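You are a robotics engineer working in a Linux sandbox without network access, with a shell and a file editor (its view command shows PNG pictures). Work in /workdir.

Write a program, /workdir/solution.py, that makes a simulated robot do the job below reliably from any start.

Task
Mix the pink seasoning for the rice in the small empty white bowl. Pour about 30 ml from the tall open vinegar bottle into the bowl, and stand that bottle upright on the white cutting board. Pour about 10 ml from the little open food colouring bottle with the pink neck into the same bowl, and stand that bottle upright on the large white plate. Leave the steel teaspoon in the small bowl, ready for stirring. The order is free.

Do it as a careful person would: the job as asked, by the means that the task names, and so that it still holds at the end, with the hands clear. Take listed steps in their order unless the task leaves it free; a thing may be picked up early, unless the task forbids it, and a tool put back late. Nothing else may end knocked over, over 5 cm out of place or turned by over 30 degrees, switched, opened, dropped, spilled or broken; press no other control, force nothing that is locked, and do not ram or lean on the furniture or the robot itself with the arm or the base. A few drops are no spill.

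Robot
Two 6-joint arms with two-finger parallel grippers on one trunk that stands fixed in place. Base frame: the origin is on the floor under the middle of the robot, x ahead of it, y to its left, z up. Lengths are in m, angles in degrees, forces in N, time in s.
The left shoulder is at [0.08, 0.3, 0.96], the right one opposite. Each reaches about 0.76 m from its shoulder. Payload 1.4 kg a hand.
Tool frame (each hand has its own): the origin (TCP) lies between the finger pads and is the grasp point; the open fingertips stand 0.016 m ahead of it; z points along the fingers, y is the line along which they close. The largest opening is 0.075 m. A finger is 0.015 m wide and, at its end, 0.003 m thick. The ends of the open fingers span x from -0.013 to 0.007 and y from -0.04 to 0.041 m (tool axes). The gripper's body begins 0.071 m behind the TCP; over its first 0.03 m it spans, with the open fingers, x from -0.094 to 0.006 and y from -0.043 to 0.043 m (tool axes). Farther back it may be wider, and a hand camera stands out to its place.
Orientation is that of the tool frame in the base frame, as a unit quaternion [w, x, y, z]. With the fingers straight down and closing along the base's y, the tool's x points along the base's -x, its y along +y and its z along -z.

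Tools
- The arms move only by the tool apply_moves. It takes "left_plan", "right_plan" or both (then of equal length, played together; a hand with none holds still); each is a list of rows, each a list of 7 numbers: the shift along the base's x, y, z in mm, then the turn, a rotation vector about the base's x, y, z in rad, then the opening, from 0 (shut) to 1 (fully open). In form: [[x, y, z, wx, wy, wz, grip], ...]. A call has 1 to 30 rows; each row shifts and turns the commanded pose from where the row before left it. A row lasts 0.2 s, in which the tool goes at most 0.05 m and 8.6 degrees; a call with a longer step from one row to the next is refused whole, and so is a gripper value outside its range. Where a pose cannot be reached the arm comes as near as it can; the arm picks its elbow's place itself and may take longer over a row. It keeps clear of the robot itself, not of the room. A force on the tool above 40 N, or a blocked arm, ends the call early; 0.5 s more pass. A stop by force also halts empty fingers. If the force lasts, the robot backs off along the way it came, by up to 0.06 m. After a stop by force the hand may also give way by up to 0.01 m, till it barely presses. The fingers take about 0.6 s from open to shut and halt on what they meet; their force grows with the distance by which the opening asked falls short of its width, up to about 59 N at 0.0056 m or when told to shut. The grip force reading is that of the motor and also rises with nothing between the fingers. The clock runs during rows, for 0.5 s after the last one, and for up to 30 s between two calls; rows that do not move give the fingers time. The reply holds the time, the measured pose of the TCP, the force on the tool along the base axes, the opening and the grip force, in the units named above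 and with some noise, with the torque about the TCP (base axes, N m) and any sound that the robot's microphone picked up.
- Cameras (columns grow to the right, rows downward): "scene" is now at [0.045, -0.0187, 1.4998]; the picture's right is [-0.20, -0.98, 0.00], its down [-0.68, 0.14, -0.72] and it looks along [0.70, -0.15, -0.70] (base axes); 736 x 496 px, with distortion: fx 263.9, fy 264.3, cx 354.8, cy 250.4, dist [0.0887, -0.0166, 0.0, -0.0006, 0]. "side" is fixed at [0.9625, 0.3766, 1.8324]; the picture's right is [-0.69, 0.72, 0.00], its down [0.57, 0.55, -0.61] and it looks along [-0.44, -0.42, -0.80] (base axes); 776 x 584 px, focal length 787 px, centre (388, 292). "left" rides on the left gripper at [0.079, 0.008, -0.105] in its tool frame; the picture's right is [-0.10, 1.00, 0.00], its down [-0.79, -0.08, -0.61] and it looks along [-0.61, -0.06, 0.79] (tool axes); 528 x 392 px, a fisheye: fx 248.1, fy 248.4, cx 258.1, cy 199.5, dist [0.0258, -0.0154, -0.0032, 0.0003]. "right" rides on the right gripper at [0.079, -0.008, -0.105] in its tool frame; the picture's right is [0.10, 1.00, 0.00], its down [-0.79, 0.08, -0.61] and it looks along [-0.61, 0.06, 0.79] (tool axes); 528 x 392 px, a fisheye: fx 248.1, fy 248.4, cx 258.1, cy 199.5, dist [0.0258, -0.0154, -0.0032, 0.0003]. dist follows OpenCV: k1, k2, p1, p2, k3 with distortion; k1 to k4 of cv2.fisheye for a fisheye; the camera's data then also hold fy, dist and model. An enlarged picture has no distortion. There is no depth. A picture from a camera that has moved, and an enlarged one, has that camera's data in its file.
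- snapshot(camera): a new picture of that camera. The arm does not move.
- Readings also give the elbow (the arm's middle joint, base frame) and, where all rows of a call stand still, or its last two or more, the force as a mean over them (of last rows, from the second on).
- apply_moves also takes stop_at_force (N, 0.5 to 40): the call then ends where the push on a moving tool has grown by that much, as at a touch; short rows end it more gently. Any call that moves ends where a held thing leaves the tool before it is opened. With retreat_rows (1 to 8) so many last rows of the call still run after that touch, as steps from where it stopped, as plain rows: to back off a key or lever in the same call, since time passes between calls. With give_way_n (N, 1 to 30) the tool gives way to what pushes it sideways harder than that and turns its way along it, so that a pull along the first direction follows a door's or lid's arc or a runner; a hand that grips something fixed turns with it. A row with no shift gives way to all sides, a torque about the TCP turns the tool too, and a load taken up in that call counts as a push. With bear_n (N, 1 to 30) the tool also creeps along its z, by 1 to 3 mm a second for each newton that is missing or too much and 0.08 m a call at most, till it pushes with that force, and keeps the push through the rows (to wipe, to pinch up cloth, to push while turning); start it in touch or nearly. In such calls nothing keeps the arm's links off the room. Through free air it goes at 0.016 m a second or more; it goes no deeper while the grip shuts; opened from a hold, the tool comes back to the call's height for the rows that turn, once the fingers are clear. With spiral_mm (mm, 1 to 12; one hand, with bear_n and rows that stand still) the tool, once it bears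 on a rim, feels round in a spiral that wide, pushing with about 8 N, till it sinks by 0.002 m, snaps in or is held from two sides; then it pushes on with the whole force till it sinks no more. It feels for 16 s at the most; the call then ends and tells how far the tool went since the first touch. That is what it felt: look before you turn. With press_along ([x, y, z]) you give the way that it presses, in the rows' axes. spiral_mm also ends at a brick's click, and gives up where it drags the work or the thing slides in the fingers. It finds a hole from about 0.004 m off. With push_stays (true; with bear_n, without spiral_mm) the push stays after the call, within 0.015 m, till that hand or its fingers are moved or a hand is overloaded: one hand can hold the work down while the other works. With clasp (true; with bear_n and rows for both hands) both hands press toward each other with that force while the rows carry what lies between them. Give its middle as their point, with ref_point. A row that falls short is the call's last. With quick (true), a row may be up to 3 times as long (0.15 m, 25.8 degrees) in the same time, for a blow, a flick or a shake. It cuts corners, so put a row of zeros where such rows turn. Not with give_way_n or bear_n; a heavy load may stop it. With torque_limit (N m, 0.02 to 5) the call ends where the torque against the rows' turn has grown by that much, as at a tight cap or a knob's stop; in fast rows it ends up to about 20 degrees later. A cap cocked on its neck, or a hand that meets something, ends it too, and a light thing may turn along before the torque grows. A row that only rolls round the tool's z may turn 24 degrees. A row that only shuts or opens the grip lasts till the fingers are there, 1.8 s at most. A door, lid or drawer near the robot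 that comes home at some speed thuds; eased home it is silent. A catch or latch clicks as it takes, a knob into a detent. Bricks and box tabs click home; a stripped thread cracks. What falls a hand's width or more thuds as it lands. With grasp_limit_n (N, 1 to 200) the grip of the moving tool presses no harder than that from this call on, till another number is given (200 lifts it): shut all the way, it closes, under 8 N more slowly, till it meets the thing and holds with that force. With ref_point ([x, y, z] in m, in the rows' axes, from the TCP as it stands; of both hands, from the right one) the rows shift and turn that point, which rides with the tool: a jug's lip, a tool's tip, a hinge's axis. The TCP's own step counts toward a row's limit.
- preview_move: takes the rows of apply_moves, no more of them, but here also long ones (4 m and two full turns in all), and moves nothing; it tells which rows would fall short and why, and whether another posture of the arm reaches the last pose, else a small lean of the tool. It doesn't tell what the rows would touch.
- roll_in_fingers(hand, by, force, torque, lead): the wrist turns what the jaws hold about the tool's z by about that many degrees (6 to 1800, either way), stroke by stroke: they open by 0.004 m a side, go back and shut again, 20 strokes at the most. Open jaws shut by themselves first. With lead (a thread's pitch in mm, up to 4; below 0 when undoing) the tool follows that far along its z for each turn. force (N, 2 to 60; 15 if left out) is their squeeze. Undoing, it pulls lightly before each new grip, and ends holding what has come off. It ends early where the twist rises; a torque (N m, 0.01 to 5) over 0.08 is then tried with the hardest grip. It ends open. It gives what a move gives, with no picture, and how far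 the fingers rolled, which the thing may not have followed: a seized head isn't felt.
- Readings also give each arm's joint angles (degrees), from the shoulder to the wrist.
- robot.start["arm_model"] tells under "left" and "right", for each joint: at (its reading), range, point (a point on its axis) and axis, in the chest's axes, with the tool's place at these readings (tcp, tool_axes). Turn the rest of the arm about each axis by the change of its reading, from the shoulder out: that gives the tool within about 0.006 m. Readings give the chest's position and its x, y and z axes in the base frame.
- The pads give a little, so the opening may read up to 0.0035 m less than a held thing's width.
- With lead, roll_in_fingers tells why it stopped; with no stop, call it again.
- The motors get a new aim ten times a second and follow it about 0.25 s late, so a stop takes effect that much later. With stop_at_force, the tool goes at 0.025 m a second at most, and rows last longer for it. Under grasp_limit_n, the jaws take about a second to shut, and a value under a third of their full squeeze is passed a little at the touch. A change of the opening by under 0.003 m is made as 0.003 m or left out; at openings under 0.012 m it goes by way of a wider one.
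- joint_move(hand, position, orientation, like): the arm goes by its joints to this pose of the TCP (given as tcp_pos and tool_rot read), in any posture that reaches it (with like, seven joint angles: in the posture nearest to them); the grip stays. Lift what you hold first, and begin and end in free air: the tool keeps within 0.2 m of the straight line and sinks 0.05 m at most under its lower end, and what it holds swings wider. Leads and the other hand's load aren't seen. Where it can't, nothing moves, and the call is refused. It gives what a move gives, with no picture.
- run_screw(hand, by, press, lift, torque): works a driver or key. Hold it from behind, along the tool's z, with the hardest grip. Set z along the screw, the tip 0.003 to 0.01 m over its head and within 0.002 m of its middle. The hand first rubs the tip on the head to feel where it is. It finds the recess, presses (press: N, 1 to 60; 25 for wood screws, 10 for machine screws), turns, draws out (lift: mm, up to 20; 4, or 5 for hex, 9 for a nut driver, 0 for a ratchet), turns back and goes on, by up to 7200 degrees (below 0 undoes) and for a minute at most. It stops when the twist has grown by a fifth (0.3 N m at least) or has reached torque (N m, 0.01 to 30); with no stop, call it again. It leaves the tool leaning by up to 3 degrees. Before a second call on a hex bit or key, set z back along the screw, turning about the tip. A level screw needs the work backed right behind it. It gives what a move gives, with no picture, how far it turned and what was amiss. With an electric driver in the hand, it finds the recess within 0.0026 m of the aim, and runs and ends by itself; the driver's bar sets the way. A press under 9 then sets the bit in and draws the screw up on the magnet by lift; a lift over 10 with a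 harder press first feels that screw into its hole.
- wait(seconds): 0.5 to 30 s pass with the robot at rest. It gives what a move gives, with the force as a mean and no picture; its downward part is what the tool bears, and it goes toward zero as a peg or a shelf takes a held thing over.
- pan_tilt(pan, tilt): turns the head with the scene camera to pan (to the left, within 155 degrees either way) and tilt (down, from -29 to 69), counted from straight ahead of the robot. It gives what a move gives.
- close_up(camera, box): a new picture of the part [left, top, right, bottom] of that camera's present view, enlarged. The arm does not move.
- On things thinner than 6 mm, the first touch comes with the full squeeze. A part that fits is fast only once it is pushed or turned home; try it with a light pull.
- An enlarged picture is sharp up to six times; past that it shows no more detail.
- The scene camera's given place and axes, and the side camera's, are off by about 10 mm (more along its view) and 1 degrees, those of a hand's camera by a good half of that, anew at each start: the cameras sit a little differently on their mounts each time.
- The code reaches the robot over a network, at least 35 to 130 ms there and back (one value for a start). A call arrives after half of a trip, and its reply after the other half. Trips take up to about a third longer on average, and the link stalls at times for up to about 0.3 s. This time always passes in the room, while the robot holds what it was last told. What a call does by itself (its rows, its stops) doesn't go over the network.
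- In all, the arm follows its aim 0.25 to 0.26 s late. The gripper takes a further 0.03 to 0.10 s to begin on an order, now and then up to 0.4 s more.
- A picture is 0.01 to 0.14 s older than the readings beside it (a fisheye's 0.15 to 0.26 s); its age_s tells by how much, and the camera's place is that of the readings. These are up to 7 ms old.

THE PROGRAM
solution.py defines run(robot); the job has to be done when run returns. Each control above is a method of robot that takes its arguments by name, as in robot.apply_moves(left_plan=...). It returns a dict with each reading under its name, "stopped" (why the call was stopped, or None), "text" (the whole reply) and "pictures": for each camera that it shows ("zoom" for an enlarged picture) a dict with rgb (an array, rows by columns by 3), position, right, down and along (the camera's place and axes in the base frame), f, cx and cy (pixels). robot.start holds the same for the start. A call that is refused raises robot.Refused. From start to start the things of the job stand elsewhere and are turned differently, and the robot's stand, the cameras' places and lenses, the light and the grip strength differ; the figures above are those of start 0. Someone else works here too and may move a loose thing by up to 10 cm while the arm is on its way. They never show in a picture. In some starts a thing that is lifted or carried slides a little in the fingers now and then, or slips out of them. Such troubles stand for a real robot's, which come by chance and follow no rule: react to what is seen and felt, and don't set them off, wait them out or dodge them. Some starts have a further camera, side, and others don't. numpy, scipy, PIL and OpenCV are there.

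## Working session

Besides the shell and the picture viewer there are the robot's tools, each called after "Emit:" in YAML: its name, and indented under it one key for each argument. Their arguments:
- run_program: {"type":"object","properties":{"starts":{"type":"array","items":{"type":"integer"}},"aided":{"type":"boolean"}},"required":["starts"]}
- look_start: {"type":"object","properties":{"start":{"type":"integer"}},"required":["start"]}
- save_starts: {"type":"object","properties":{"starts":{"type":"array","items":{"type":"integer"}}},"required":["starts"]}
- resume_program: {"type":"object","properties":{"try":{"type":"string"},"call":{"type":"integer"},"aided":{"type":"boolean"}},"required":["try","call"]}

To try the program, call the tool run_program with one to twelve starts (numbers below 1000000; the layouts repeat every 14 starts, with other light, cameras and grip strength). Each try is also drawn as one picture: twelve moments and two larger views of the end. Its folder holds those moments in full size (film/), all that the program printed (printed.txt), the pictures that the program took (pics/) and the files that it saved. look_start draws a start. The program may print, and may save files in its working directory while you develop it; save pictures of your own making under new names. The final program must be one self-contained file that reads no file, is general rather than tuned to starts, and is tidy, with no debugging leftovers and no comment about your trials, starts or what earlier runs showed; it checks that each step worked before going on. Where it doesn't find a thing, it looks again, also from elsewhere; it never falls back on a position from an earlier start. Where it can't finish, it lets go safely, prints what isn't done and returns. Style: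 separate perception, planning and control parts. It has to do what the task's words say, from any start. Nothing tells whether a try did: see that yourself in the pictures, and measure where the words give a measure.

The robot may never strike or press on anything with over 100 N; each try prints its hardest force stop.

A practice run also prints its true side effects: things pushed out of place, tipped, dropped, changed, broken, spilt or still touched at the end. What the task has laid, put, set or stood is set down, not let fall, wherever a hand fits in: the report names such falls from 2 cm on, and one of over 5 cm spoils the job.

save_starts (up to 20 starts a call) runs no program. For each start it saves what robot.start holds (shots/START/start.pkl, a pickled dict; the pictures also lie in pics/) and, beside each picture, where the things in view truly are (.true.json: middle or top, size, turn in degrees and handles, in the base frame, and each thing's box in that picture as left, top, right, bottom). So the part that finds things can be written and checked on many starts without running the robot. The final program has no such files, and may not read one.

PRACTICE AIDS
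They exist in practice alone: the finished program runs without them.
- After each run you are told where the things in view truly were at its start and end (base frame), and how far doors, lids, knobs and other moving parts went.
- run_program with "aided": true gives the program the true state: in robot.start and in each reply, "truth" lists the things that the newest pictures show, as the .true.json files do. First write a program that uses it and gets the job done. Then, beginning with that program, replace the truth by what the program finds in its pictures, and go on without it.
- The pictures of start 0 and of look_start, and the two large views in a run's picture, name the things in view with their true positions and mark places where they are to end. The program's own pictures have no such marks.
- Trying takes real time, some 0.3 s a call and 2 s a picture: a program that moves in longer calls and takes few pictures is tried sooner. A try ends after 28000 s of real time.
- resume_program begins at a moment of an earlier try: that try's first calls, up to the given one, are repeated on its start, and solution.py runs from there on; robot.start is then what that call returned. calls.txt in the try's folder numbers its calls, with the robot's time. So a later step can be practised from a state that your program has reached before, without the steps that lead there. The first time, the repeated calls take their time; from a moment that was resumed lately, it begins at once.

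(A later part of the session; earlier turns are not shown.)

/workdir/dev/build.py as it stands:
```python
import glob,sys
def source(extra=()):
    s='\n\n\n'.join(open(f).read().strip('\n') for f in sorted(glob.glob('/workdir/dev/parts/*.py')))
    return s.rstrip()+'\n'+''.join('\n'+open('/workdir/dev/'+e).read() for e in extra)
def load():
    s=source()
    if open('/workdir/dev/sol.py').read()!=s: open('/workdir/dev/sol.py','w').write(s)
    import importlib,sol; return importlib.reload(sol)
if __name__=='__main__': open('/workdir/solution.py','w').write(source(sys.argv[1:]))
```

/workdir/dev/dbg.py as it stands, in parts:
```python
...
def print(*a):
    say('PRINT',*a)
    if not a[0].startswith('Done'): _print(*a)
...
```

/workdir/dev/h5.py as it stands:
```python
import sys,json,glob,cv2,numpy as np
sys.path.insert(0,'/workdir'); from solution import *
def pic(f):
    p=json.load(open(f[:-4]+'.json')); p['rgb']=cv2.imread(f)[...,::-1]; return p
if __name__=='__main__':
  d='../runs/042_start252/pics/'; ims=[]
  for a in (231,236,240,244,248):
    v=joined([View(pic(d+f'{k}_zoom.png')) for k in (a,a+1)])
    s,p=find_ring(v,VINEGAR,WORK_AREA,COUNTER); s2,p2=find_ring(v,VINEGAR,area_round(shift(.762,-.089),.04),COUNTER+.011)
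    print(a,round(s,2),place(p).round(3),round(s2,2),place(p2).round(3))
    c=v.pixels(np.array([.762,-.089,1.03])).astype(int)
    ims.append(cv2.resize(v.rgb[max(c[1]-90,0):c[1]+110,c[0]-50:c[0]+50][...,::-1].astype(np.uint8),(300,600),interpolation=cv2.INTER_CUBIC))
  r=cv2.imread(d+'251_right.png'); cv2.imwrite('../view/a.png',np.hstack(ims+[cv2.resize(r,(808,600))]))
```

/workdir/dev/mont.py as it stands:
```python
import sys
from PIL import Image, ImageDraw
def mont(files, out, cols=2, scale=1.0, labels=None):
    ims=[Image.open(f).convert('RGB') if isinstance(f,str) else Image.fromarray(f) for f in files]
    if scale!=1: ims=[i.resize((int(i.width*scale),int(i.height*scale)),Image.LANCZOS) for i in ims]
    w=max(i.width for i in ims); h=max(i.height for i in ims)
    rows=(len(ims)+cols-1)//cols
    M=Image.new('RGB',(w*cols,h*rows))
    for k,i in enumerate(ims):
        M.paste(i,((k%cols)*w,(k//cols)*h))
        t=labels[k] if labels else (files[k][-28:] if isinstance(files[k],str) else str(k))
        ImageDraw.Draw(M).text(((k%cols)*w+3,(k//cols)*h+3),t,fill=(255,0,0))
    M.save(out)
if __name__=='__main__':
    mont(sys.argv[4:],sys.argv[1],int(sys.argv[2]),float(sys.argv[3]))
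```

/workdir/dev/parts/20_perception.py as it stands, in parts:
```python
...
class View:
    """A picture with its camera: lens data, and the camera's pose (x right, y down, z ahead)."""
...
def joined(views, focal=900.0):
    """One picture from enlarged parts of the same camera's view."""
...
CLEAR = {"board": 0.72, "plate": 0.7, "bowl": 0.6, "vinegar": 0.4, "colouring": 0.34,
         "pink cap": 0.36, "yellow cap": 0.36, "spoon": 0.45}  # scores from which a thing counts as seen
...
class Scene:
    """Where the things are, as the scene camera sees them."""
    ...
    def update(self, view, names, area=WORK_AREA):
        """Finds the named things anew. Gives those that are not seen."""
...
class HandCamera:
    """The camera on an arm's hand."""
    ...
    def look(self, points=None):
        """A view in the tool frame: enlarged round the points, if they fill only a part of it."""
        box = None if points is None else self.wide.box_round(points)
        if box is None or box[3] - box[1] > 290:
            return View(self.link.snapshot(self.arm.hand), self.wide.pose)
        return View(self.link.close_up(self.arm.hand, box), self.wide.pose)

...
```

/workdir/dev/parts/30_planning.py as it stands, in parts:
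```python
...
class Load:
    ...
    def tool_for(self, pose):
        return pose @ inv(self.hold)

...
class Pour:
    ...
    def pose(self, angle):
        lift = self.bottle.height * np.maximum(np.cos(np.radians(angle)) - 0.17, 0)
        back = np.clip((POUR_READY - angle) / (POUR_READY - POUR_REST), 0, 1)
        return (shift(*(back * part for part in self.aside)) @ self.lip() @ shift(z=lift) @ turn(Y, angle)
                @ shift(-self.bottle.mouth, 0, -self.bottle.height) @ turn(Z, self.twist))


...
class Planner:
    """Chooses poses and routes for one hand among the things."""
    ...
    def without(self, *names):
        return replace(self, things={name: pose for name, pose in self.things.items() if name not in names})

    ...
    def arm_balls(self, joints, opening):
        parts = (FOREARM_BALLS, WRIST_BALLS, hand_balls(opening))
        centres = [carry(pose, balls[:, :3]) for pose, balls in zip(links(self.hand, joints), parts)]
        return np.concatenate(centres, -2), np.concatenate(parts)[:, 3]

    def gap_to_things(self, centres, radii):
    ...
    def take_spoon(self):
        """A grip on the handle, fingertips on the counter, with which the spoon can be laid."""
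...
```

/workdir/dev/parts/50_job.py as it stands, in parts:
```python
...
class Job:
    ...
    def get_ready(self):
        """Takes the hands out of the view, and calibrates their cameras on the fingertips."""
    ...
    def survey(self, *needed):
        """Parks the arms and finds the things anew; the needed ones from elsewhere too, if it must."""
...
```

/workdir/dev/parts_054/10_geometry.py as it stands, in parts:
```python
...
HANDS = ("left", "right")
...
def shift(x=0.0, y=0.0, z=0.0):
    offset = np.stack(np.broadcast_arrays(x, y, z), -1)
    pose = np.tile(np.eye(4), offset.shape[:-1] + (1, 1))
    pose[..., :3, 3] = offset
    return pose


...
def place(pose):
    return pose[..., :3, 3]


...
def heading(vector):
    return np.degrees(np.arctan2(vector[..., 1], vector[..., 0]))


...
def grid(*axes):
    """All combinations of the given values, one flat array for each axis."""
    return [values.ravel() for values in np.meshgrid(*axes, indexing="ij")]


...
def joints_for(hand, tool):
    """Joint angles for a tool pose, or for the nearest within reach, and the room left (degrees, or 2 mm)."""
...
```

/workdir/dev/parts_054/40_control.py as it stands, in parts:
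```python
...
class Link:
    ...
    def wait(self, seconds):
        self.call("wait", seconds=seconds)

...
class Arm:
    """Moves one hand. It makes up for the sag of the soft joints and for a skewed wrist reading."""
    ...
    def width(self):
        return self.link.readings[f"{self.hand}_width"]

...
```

View /workdir/runs/057_start298/film.png

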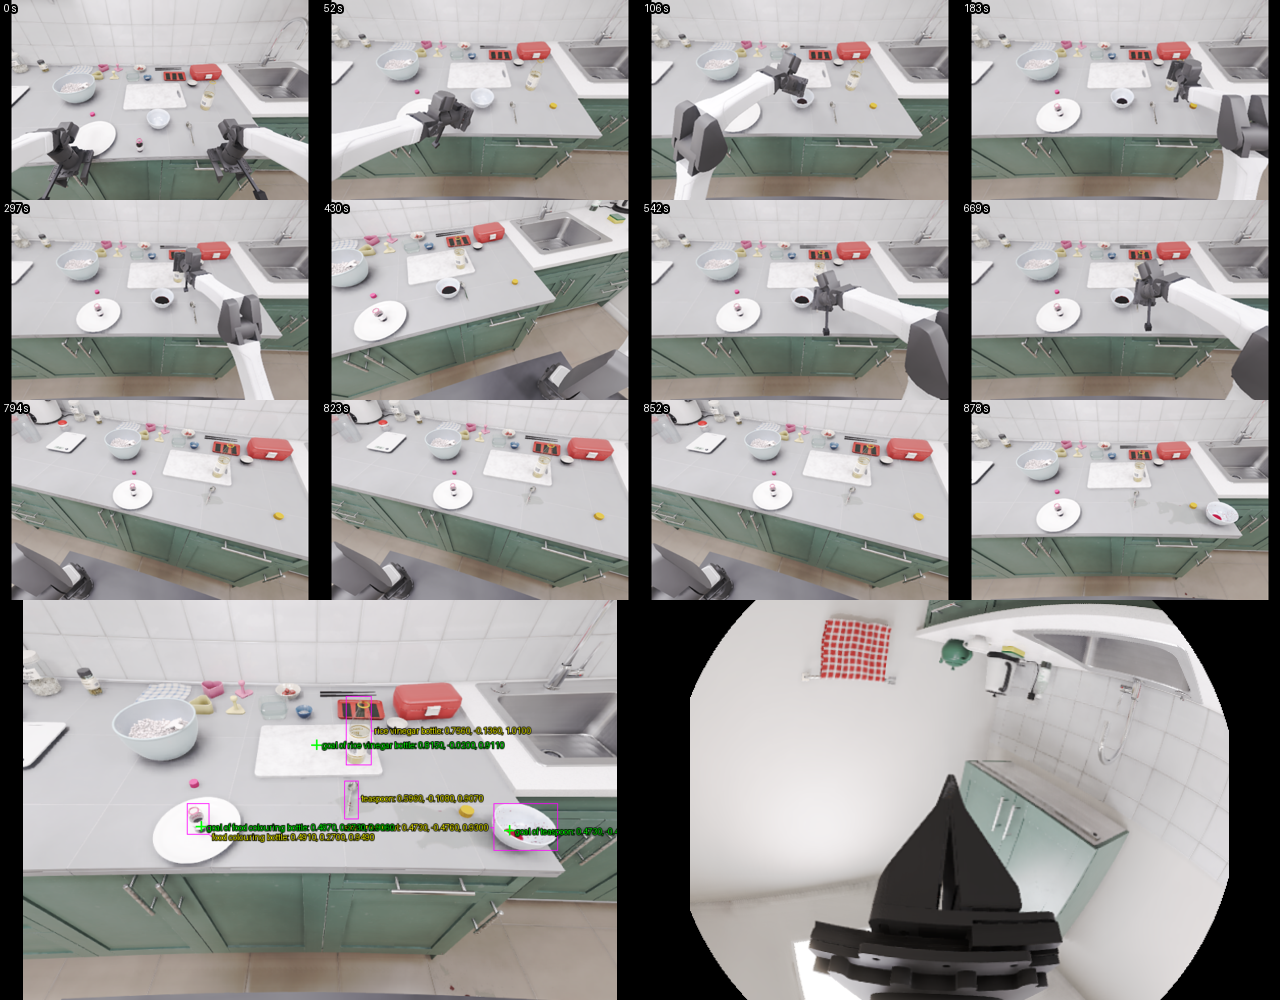

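```bash
cd /workdir/dev; cat > k2.py <<'EOF'
import sys,glob
from h5 import *
from mont import mont
d='../runs/057_start298/pics/'
ims=[];lab=[]
for k in (322,331,389,397,500,508,528,536):
    p=pic(d+f'{k}_zoom.png'); ims.append(cv2.resize(np.ascontiguousarray(p['rgb']),(330,330))); lab.append(str(k))
    print(k,p['position'],p['along'])
mont(ims,'../view/a.png',4,1.0,lab)
for a in (305,381,518):
    ov=joined([View(pic(d+f'{k}_zoom.png')) for k in (a,a+1)]) if a!=305 else joined([View(pic(d+f'{k}_zoom.png')) for k in (310,311)])
    sc=Scene(None); sc.update(ov,list(CLEAR))
    print({n:place(p).round(3)[:2] for n,p in sc.things.items()})
    for hand in HANDS:
        P=Planner(hand,lambda x:x,sc.things,place(ov.pose))
        c,L=P.take_spoon()
        if L is None: print(hand,c); continue
        t=L.tool_for(sc.things['spoon']); 
        gap=P.without('spoon').gap_to_things(*P.arm_balls(joints_for(hand,t)[0],L.opening))
        print(hand,round(c,2),L.opening,'tcp in spoon',place(inv(L.hold)).round(3),'z',t[:3,2].round(2),'x',t[:3,0].round(2),'y',t[:3,1].round(2),'gap',round(float(gap),4),joints_for(hand,t)[0].round(0))
EOF
python3 k2.py
```

```text
322 [0.3616, -0.1352, 1.0359] [0.9585, 0.0842, -0.2724]
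331 [0.3516, -0.1338, 1.0321] [0.9527, 0.123, -0.2779]
389 [0.3516, -0.107, 1.0331] [0.9632, 0.014, -0.2684]
397 [0.3574, -0.119, 1.0305] [0.9634, 0.0455, -0.2643]
500 [0.3951, -0.1192, 1.0294] [0.9687, 0.0444, -0.2444]
508 [0.3892, -0.1135, 1.0309] [0.967, 0.0379, -0.2519]
528 [0.4052, -0.1129, 1.0433] [0.9369, 0.0303, -0.3485]
536 [0.4085, -0.1051, 1.044] [0.932, -0.004, -0.3625]
{'board': array([ 0.805, -0.027]), 'plate': array([0.479, 0.268]), 'bowl': array([ 0.562, -0.042]), 'vinegar': array([ 0.748, -0.143]), 'colouring': array([0.485, 0.265]), 'pink cap': array([0.637, 0.321]), 'yellow cap': array([ 0.537, -0.407]), 'spoon': array([ 0.485, -0.123])}
left inf
right 9.35 0.024 tcp in spoon [ 0.087 -0.004  0.013] z [ 0.47  0.27 -0.84] x [-0.88  0.15 -0.45] y [-0.    0.95  0.31] gap 0.0039 [14. 42. 66. 40.  8. 21.]
{'board': array([ 0.802, -0.023]), 'plate': array([0.477, 0.272]), 'bowl': array([ 0.56 , -0.038]), 'vinegar': array([ 0.745, -0.14 ]), 'colouring': array([0.483, 0.269]), 'pink cap': array([0.635, 0.325]), 'yellow cap': array([ 0.535, -0.401]), 'spoon': array([ 0.634, -0.127])}
left inf
right 5.55 0.036 tcp in spoon [0.121 0.003 0.013] z [ 0.6   0.11 -0.79] x [-0.79  0.21 -0.57] y [0.1  0.97 0.21] gap 0.006 [22. 25. 95. 23. -7. 29.]
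{'board': array([ 0.803, -0.023]), 'plate': array([0.477, 0.272]), 'bowl': array([ 0.56 , -0.038]), 'vinegar': array([ 0.745, -0.139]), 'colouring': array([0.483, 0.269]), 'pink cap': array([0.635, 0.325]), 'yellow cap': array([ 0.535, -0.401]), 'spoon': array([ 0.649, -0.133])}
left inf
right 12.23 0.024 tcp in spoon [0.08  0.006 0.013] z [ 0.53  0.25 -0.81] x [-0.82  0.37 -0.43] y [0.19 0.89 0.41] gap 0.0043 [15. 38. 76. 31.  6. 35.]
```

View /workdir/view/a.png

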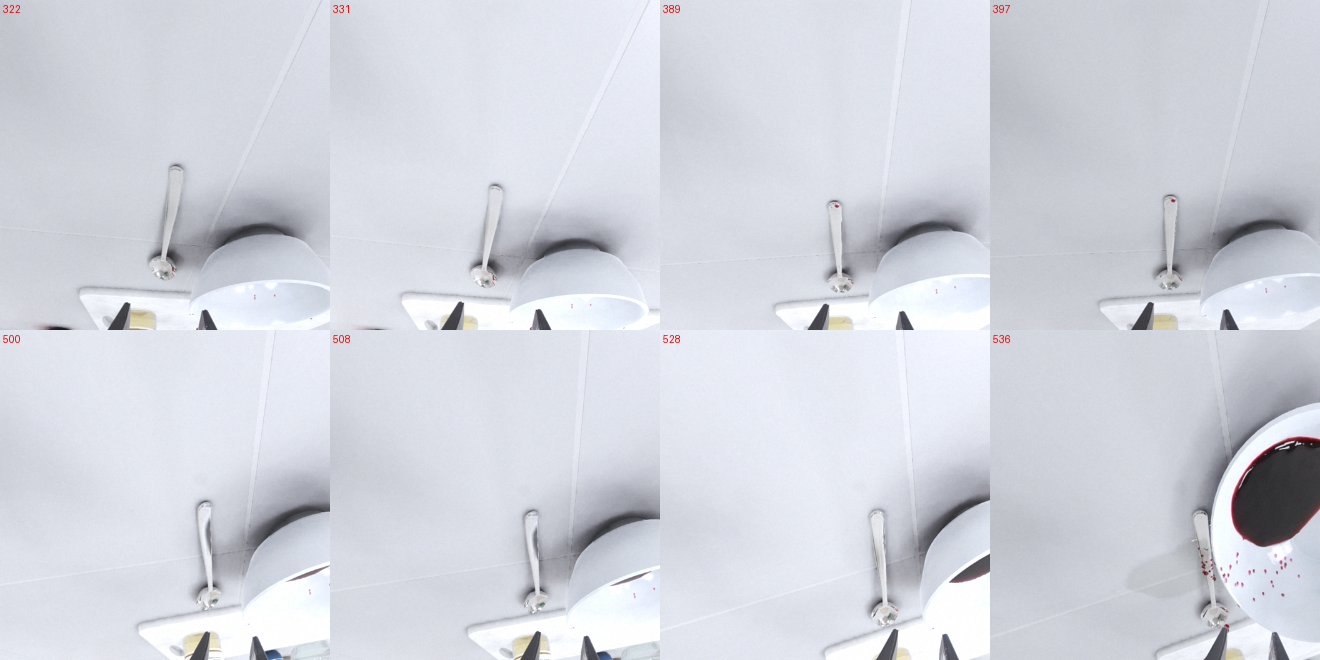

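```bash
cd /workdir/dev; cat > one_spoon.py <<'EOF'
def run(robot):
    np.set_printoptions(precision=4,suppress=True)
    j=Job(robot); j.get_ready()
    j.dosings['colouring'].poured=9.5; j.dosings['vinegar'].poured=30.1
    j.scene.scoop=shift(0.62,-0.12,0.9)
    _s=Arm.set_fingers
    def shot(a):
        j.cameras[a.hand].look(place(shift(*grid((-0.04, 0.03), (-0.035, 0.035), (-0.01, 0.03)))))
        print('tips',place(a.pose()@shift(0,0,.016)),'aim',place(a.aim@shift(0,0,.016)),'y',a.pose()[:3,1],'w',a.width(),'rise',round(a.rise,4))
    def sf(a,w,**k):
        if w==0: shot(a)
        _s(a,w,**k)
        if w==0: a.link.wait(0.5); shot(a)
    Arm.set_fingers=sf
    _h=HandCamera.spoon
    def hs(c,e):
        r=_h(c,e); print('hand spoon',r is not None and (place(r),round(heading(r[:3,0]))),'expected',place(e)); return r
    HandCamera.spoon=hs
    _t=Planner.take_spoon
    def ts(p):
        r=_t(p); print(p.hand,r[0],r[1] and (place(inv(r[1].hold)),r[1].opening)); return r
    Planner.take_spoon=ts
    for _ in range(3):
        try: j.survey('spoon'); break
        except Setback as e: print(e)
    try: j.take_spoon(); print('held',j.arms['right'].width())
    except Setback as e: print(e)
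EOF
python3 build.py one_spoon.py
```

```text
(no output)
```

Emit:
resume_program:
  try: "055_start298"
  call: 242

```text
start 298: the program ran to its end; ended at 454 s after 50 calls; force stops 0; side effects: none; picture: runs/058_start298/film.png
truly, at the start (base frame, m): rice vinegar bottle middle [0.692, -0.32, 0.999], turned 90.0 degrees; small rice bowl middle [0.57, -0.035, 0.93], turned 4.0 degrees; board top [0.815, -0.02, 0.911], turned -88.0 degrees; food colouring bottle middle [0.425, 0.054, 0.943], turned 75.0 degrees; serving plate top [0.487, 0.273, 0.906], turned -20.0 degrees; teaspoon middle [0.507, -0.195, 0.907], turned -1.0 degrees; serving plate middle [0.487, 0.273, 0.91], turned -20.0 degrees; vinegar cap middle [0.55, -0.4, 0.908], turned -90.0 degrees; right unit drawer middle [0.627, -0.3, 0.78], slid to 0.0 (shut 0.0, open 0.475); colouring cap middle [0.65, 0.33, 0.908], turned -90.0 degrees; right middle cupboard door middle [0.429, 0.176, 0.51], turned to 0.0 degrees (shut 0.0, open 108.0)
truly, at the end (base frame, m): rice vinegar bottle middle [0.756, -0.136, 1.01], turned 109.0 degrees; small rice bowl middle [0.57, -0.035, 0.93], turned 4.0 degrees; board top [0.815, -0.02, 0.911], turned -88.0 degrees; food colouring bottle middle [0.491, 0.27, 0.949], turned 111.0 degrees; serving plate top [0.487, 0.273, 0.906], turned -20.0 degrees; teaspoon middle [0.568, -0.115, 0.907], turned 5.0 degrees; vinegar cap middle [0.55, -0.4, 0.908], turned -90.0 degrees; right unit drawer middle [0.627, -0.3, 0.78], slid to 0.0 (shut 0.0, open 0.475); white board middle [0.815, -0.02, 0.905], turned -88.0 degrees; serving plate middle [0.487, 0.273, 0.91], turned -20.0 degrees
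truly, parts that move: right unit drawer slides from 0 (shut) to 475 (open) mm: 0 at the start, 0 to 0 on the way, 0 at the end; right middle cupboard door turns from 0 (shut) to 108 (open) degrees: 0 at the start, 0 to 0 on the way, 0 at the end
left 7.66716885531716 (array([ 0.1231, -0.0024,  0.0113]), 0.036)
right 4.48532704079466 (array([0.1214, 0.0014, 0.0129]), 0.036)
hand spoon (array([ 0.6085, -0.1141,  0.9   ]), -178) expected [ 0.622 -0.118  0.9  ]
hand spoon (array([ 0.6085, -0.1141,  0.9   ]), -178) expected [ 0.6085 -0.1141  0.9   ]
tips [ 0.4972 -0.1183  0.9001] aim [ 0.4965 -0.118   0.8881] y [-0.038   0.9939  0.1031] w 0.0361 rise 0.0036
tips [ 0.4999 -0.122   0.8992] aim [ 0.4965 -0.118   0.8881] y [-0.0321  0.9948  0.0966] w 0.0 rise 0.0036
the fingers have missed the spoon
```

```bash
cd /workdir/dev; python3 build.py; python3 mont.py ../view/a.png 4 0.8 $(ls ../runs/058*/pics/*.png | sort -t/ -k5 -n | tail -4)
```

```text
(no output)
```

View /workdir/view/a.png

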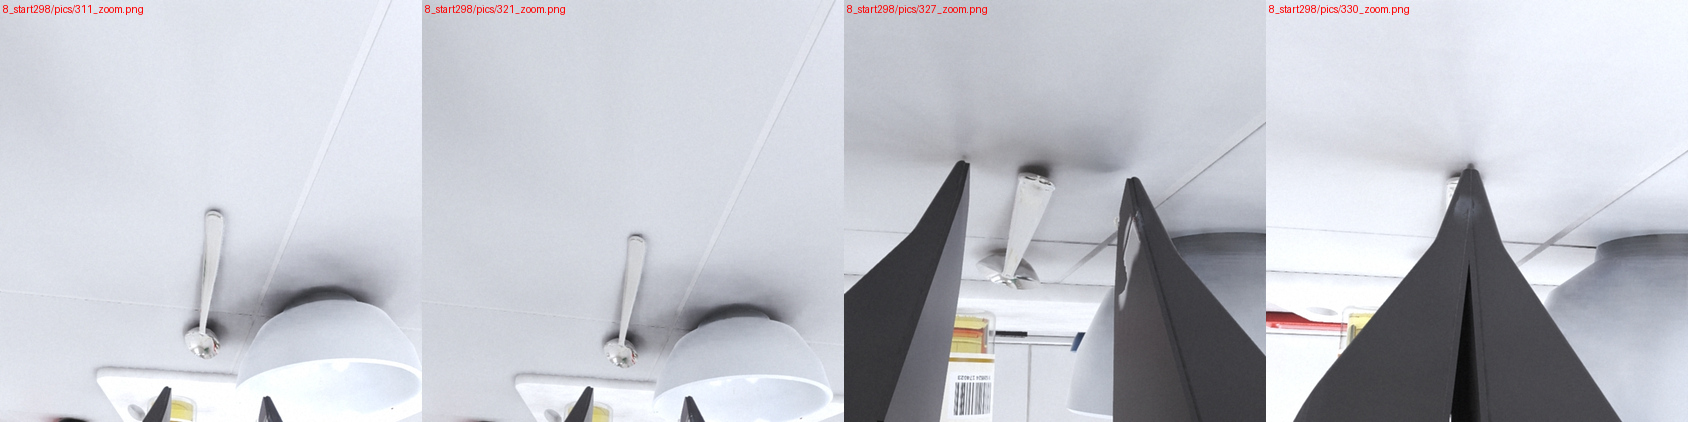

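```bash
cd /workdir/dev; ls; wc -l parts/*; grep -n "spoon" parts/*.py | head -150
```

```text
__pycache__
a1.py
a10.py
a11.py
a12.py
a13.py
a14.py
a2.py
a3.pkl
a3.py
a4.py
a5.py
a6.py
a7.py
a8.py
a9.py
b1.py
b10.py
b11.py
b2.py
b3.py
b4.py
b5.py
b6.py
b7.py
b8.py
b9.py
build.py
c1.py
c10.py
c11.py
c12.py
c2.py
c3.py
c4.py
c5.py
c6.py
c7.py
c8.py
c9.py
cal.py
cases.pkl
coll.py
d1.py
d10.py
d11.py
d2.py
d3.py
d4.py
d5.py
d5a.txt
d5b.txt
d6.py
d7.py
d8.py
d8a.txt
d8b.txt
d8c.txt
d8d.txt
d9.py
dbg.py
ds.py
dsl.py
dump.py
e1.py
e2.py
e3.py
e30.py
e31.py
e32.py
e33.py
e34.py
e35.py
e36.py
e37.py
e38.py
e4.py
ed.py
ed_a.py
ed_b.py
ed_c.py
ed_d.py
ed_e.py
ends.py
ex.py
exp1.py
exp2.py
exp3.py
exp4.py
exp5.py
exp6.py
f1.py
f2.py
f3.py
f4.py
f5.py
f6.py
fake.py
far.py
final_033.py
final_042.py
final_043.py
final_051.py
final_054.py
g1.py
g10.py
g11.py
g3_colouring.pkl
g3_vinegar.pkl
g4.py
g4_037_038.pkl
g4_039.pkl
g5.py
g6.py
g7.py
g8.py
g9.py
gauge.py
gauge2.py
gauge3.py
gauge4.py
gauge_037.pkl
geo.py
giveup.py
h1.py
h2.py
h3.py
h4.py
h5.py
h6.py
i1.py
i2.py
i3.py
j1.py
j2.py
j3.py
j4.py
j5.py
j6.py
j7.py
j8.py
j9.py
k0.py
k1.py
k2.py
k3.py
k4.py
lag.py
lev.py
lib.py
miss.py
mont.py
mounts.pkl
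obs.pkl
one_spoon.py
only_spoon.py
p1.py
p2.py
p3.py
parts
parts_019
parts_024
parts_033
parts_034
parts_039
parts_042
parts_043
parts_051
parts_054
pool_ds.pkl
pool_u.pkl
q1.py
q10.py
q11.py
q12.py
q13.py
q14.py
q15.py
q16.py
q17.py
q2.py
q3.py
q4.py
q5.py
q6.py
q7.py
q7b.py
q8.py
q9.py
r0.pkl
r0.txt
r1.pkl
r1.py
r1.txt
r2.py
r3.py
r4.py
r5.py
r6.py
r7.py
r8.py
r9.py
rl.py
s1.py
s2.py
s3.py
s4.py
s5.py
s6.py
s7.py
show.py
sol.py
sol_014.py
spoonset.pkl
stiff.py
summ.py
surv.pkl
t1.py
t2.py
t3.py
tidy.py
tips.pkl
tongue.pkl
v1.py
v2.py
view_old.py
vin.pkl
   90 parts/00_head.py
  139 parts/10_geometry.py
  660 parts/20_perception.py
  432 parts/30_planning.py
  201 parts/40_control.py
  421 parts/50_job.py
 1943 total
parts/00_head.py:1:"""Mix the pink rice seasoning: dose two bottles into the bowl, put them away, add the spoon.
parts/00_head.py:84:    "spoon": [(0.012, 0.002, 0, 0.012), (0.031, 0.002, 0, 0.013)]
parts/20_perception.py:218:    return pose @ shift(SPOON_LENGTH / 2) if name == "spoon" else pose
parts/20_perception.py:221:def end_for_end(spoon):
parts/20_perception.py:222:    return spoon @ shift(SPOON_LENGTH) @ turn(Z, 180)
parts/20_perception.py:308:def spoon_parts():
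parts/20_perception.py:309:    """Both flanks of the scoop, the handle and its end, about the middle of the spoon."""
parts/20_perception.py:332:def find_spoon(view, area, hidden, turns=range(0, 360, 6)):
parts/20_perception.py:333:    """The spoon on the counter, by its glints and dark reflections on the even grey ground."""
parts/20_perception.py:341:    score, pose = plan.best_match(np.where(bare, np.tanh(glitter), 0.35), spoon_parts(), turns)
parts/20_perception.py:491:         "pink cap": 0.36, "yellow cap": 0.36, "spoon": 0.45}  # scores from which a thing counts as seen
parts/20_perception.py:503:        self.scoop = None    # where a hand's camera has seen the spoon's scoop, which this one may mistake
parts/20_perception.py:562:        over = ("bowl", *BOTTLES) if name in CAPS else CLEAR.keys() - {"spoon"}
parts/20_perception.py:566:        score, pose = find_spoon(view, area, hidden)
parts/20_perception.py:608:    def spoon_in_bowl(self, volume):
parts/20_perception.py:651:    def spoon(self, expected):
parts/20_perception.py:652:        """The pose of the spoon on the counter, in the base frame. None if it is not clearly seen."""
parts/20_perception.py:655:        area, turns = area_round(middle_of("spoon", expected), 0.045), heading(expected[:3, 0]) + np.arange(-18, 19, 2)
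parts/20_perception.py:656:        other_score, other_way = find_spoon(view, area, hidden, turns + 180)
parts/20_perception.py:657:        score, pose = best_of([find_spoon(view, area, hidden, turns), (other_score - 0.1, other_way)])
parts/30_planning.py:271:    # ---- spoon ----
parts/30_planning.py:274:        """The spoon's pose in the bowl: scoop on the floor, handle just over the rim."""
parts/30_planning.py:279:        cost = self.without("spoon").cost(tools, 0.02) + (slope - 40) * 0.04 + (roll / 40) ** 2
parts/30_planning.py:283:    def take_spoon(self):
parts/30_planning.py:284:        """A grip on the handle, fingertips on the counter, with which the spoon can be laid."""
parts/30_planning.py:290:            tools = shift(z=np.array([0, 0.03, SPOON_HOVER])) @ (self.things["spoon"] @ grips)[:, None]
parts/30_planning.py:292:                cost, index = cheapest(self.without("spoon").cost(tools, opening, low_tips=True) + (lean / 12) ** 2)
parts/30_planning.py:294:                options.append((cost, Load("spoon", inv(grips[index]), 0.008, opening)))
parts/30_planning.py:301:    def spoon_lookouts(self, load, camera):
parts/30_planning.py:302:        """Poses near the grip, in the spoon's frame, from which the hand's camera sees the whole spoon.
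parts/30_planning.py:310:        cost = self.without("spoon").cost((self.things["spoon"] @ poses)[:, :, None], load.opening, low_tips=True)
parts/50_job.py:17:        self.spoon_missed = 0  # how often a hand has not seen the spoon where the scene camera did
parts/50_job.py:22:        if self.content() > LEAST_POOL:  # the clear vinegar and the spoon show only in a coloured pool
parts/50_job.py:25:                self.persist(self.add_spoon)
parts/50_job.py:59:        tell("spoon" in self.finished, "spoon in the bowl")
parts/50_job.py:315:    # ---- spoon ----
parts/50_job.py:317:    def add_spoon(self):
parts/50_job.py:321:            if self.scene.spoon_in_bowl(self.content()):
parts/50_job.py:322:                self.finished.add("spoon")
parts/50_job.py:324:            self.survey("spoon")
parts/50_job.py:325:            if self.spoon_missed > 1:
parts/50_job.py:326:                self.search_by_hand(["spoon"])
parts/50_job.py:327:            arm = self.take_spoon()
parts/50_job.py:328:        self.lay_spoon(arm)
parts/50_job.py:331:    def take_spoon(self):
parts/50_job.py:332:        options = [(*self.planner(arm).take_spoon(), arm) for arm in self.arms.values()]
parts/50_job.py:335:            raise Setback("no grip on the spoon can be reached")
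parts/50_job.py:337:        spoon, lookouts = planner.things["spoon"], planner.spoon_lookouts(load, self.cameras[arm.hand].wide)
parts/50_job.py:339:        self.go(arm, spoon @ lookouts[0])
parts/50_job.py:342:                spoon = self.sight_spoon(arm, spoon, lookouts)
parts/50_job.py:343:                arm.move(shift(z=0.03) @ load.tool_for(spoon))
parts/50_job.py:345:                if not arm.lower_to_touch(load.tool_for(spoon)):
parts/50_job.py:354:            load.hold, arm.load = inv(arm.pose()) @ spoon, load
parts/50_job.py:356:            arm.move(shift(z=SPOON_HOVER) @ load.tool_for(spoon), GENTLE)
parts/50_job.py:358:            raise Setback("the fingers have missed the spoon")
parts/50_job.py:361:    def sight_spoon(self, arm, expected, lookouts):
parts/50_job.py:365:            spoon = self.cameras[arm.hand].spoon(expected)
parts/50_job.py:366:            if spoon is not None:
parts/50_job.py:367:                self.scene.scoop = spoon
parts/50_job.py:368:                if apart(spoon, expected) > apart(end_for_end(spoon), expected):
parts/50_job.py:369:                    raise Setback("the spoon lies the other way round")
parts/50_job.py:370:                self.scene.agree(arm.hand, "spoon", spoon)
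parts/50_job.py:371:                return spoon
parts/50_job.py:372:        self.spoon_missed += 1
parts/50_job.py:373:        raise Setback("the spoon is not where it was")
parts/50_job.py:375:    def lay_spoon(self, arm):
parts/50_job.py:378:            raise Setback("the bowl cannot be reached with the spoon")
parts/50_job.py:379:        self.bring_spoon(arm, pose)
parts/50_job.py:381:        self.release_spoon(arm, pose)
parts/50_job.py:383:    def bring_spoon(self, arm, pose):
parts/50_job.py:387:    def release_spoon(self, arm, pose):
parts/50_job.py:389:            raise Setback("the spoon has slipped out of the fingers")
parts/50_job.py:394:        self.scene.things["spoon"] = inv(self.scene.offset(arm.hand)) @ pose
parts/50_job.py:415:            pose = self.planner(arm).things["spoon"]
parts/50_job.py:416:            self.bring_spoon(arm, pose)
parts/50_job.py:417:            self.release_spoon(arm, pose)
```

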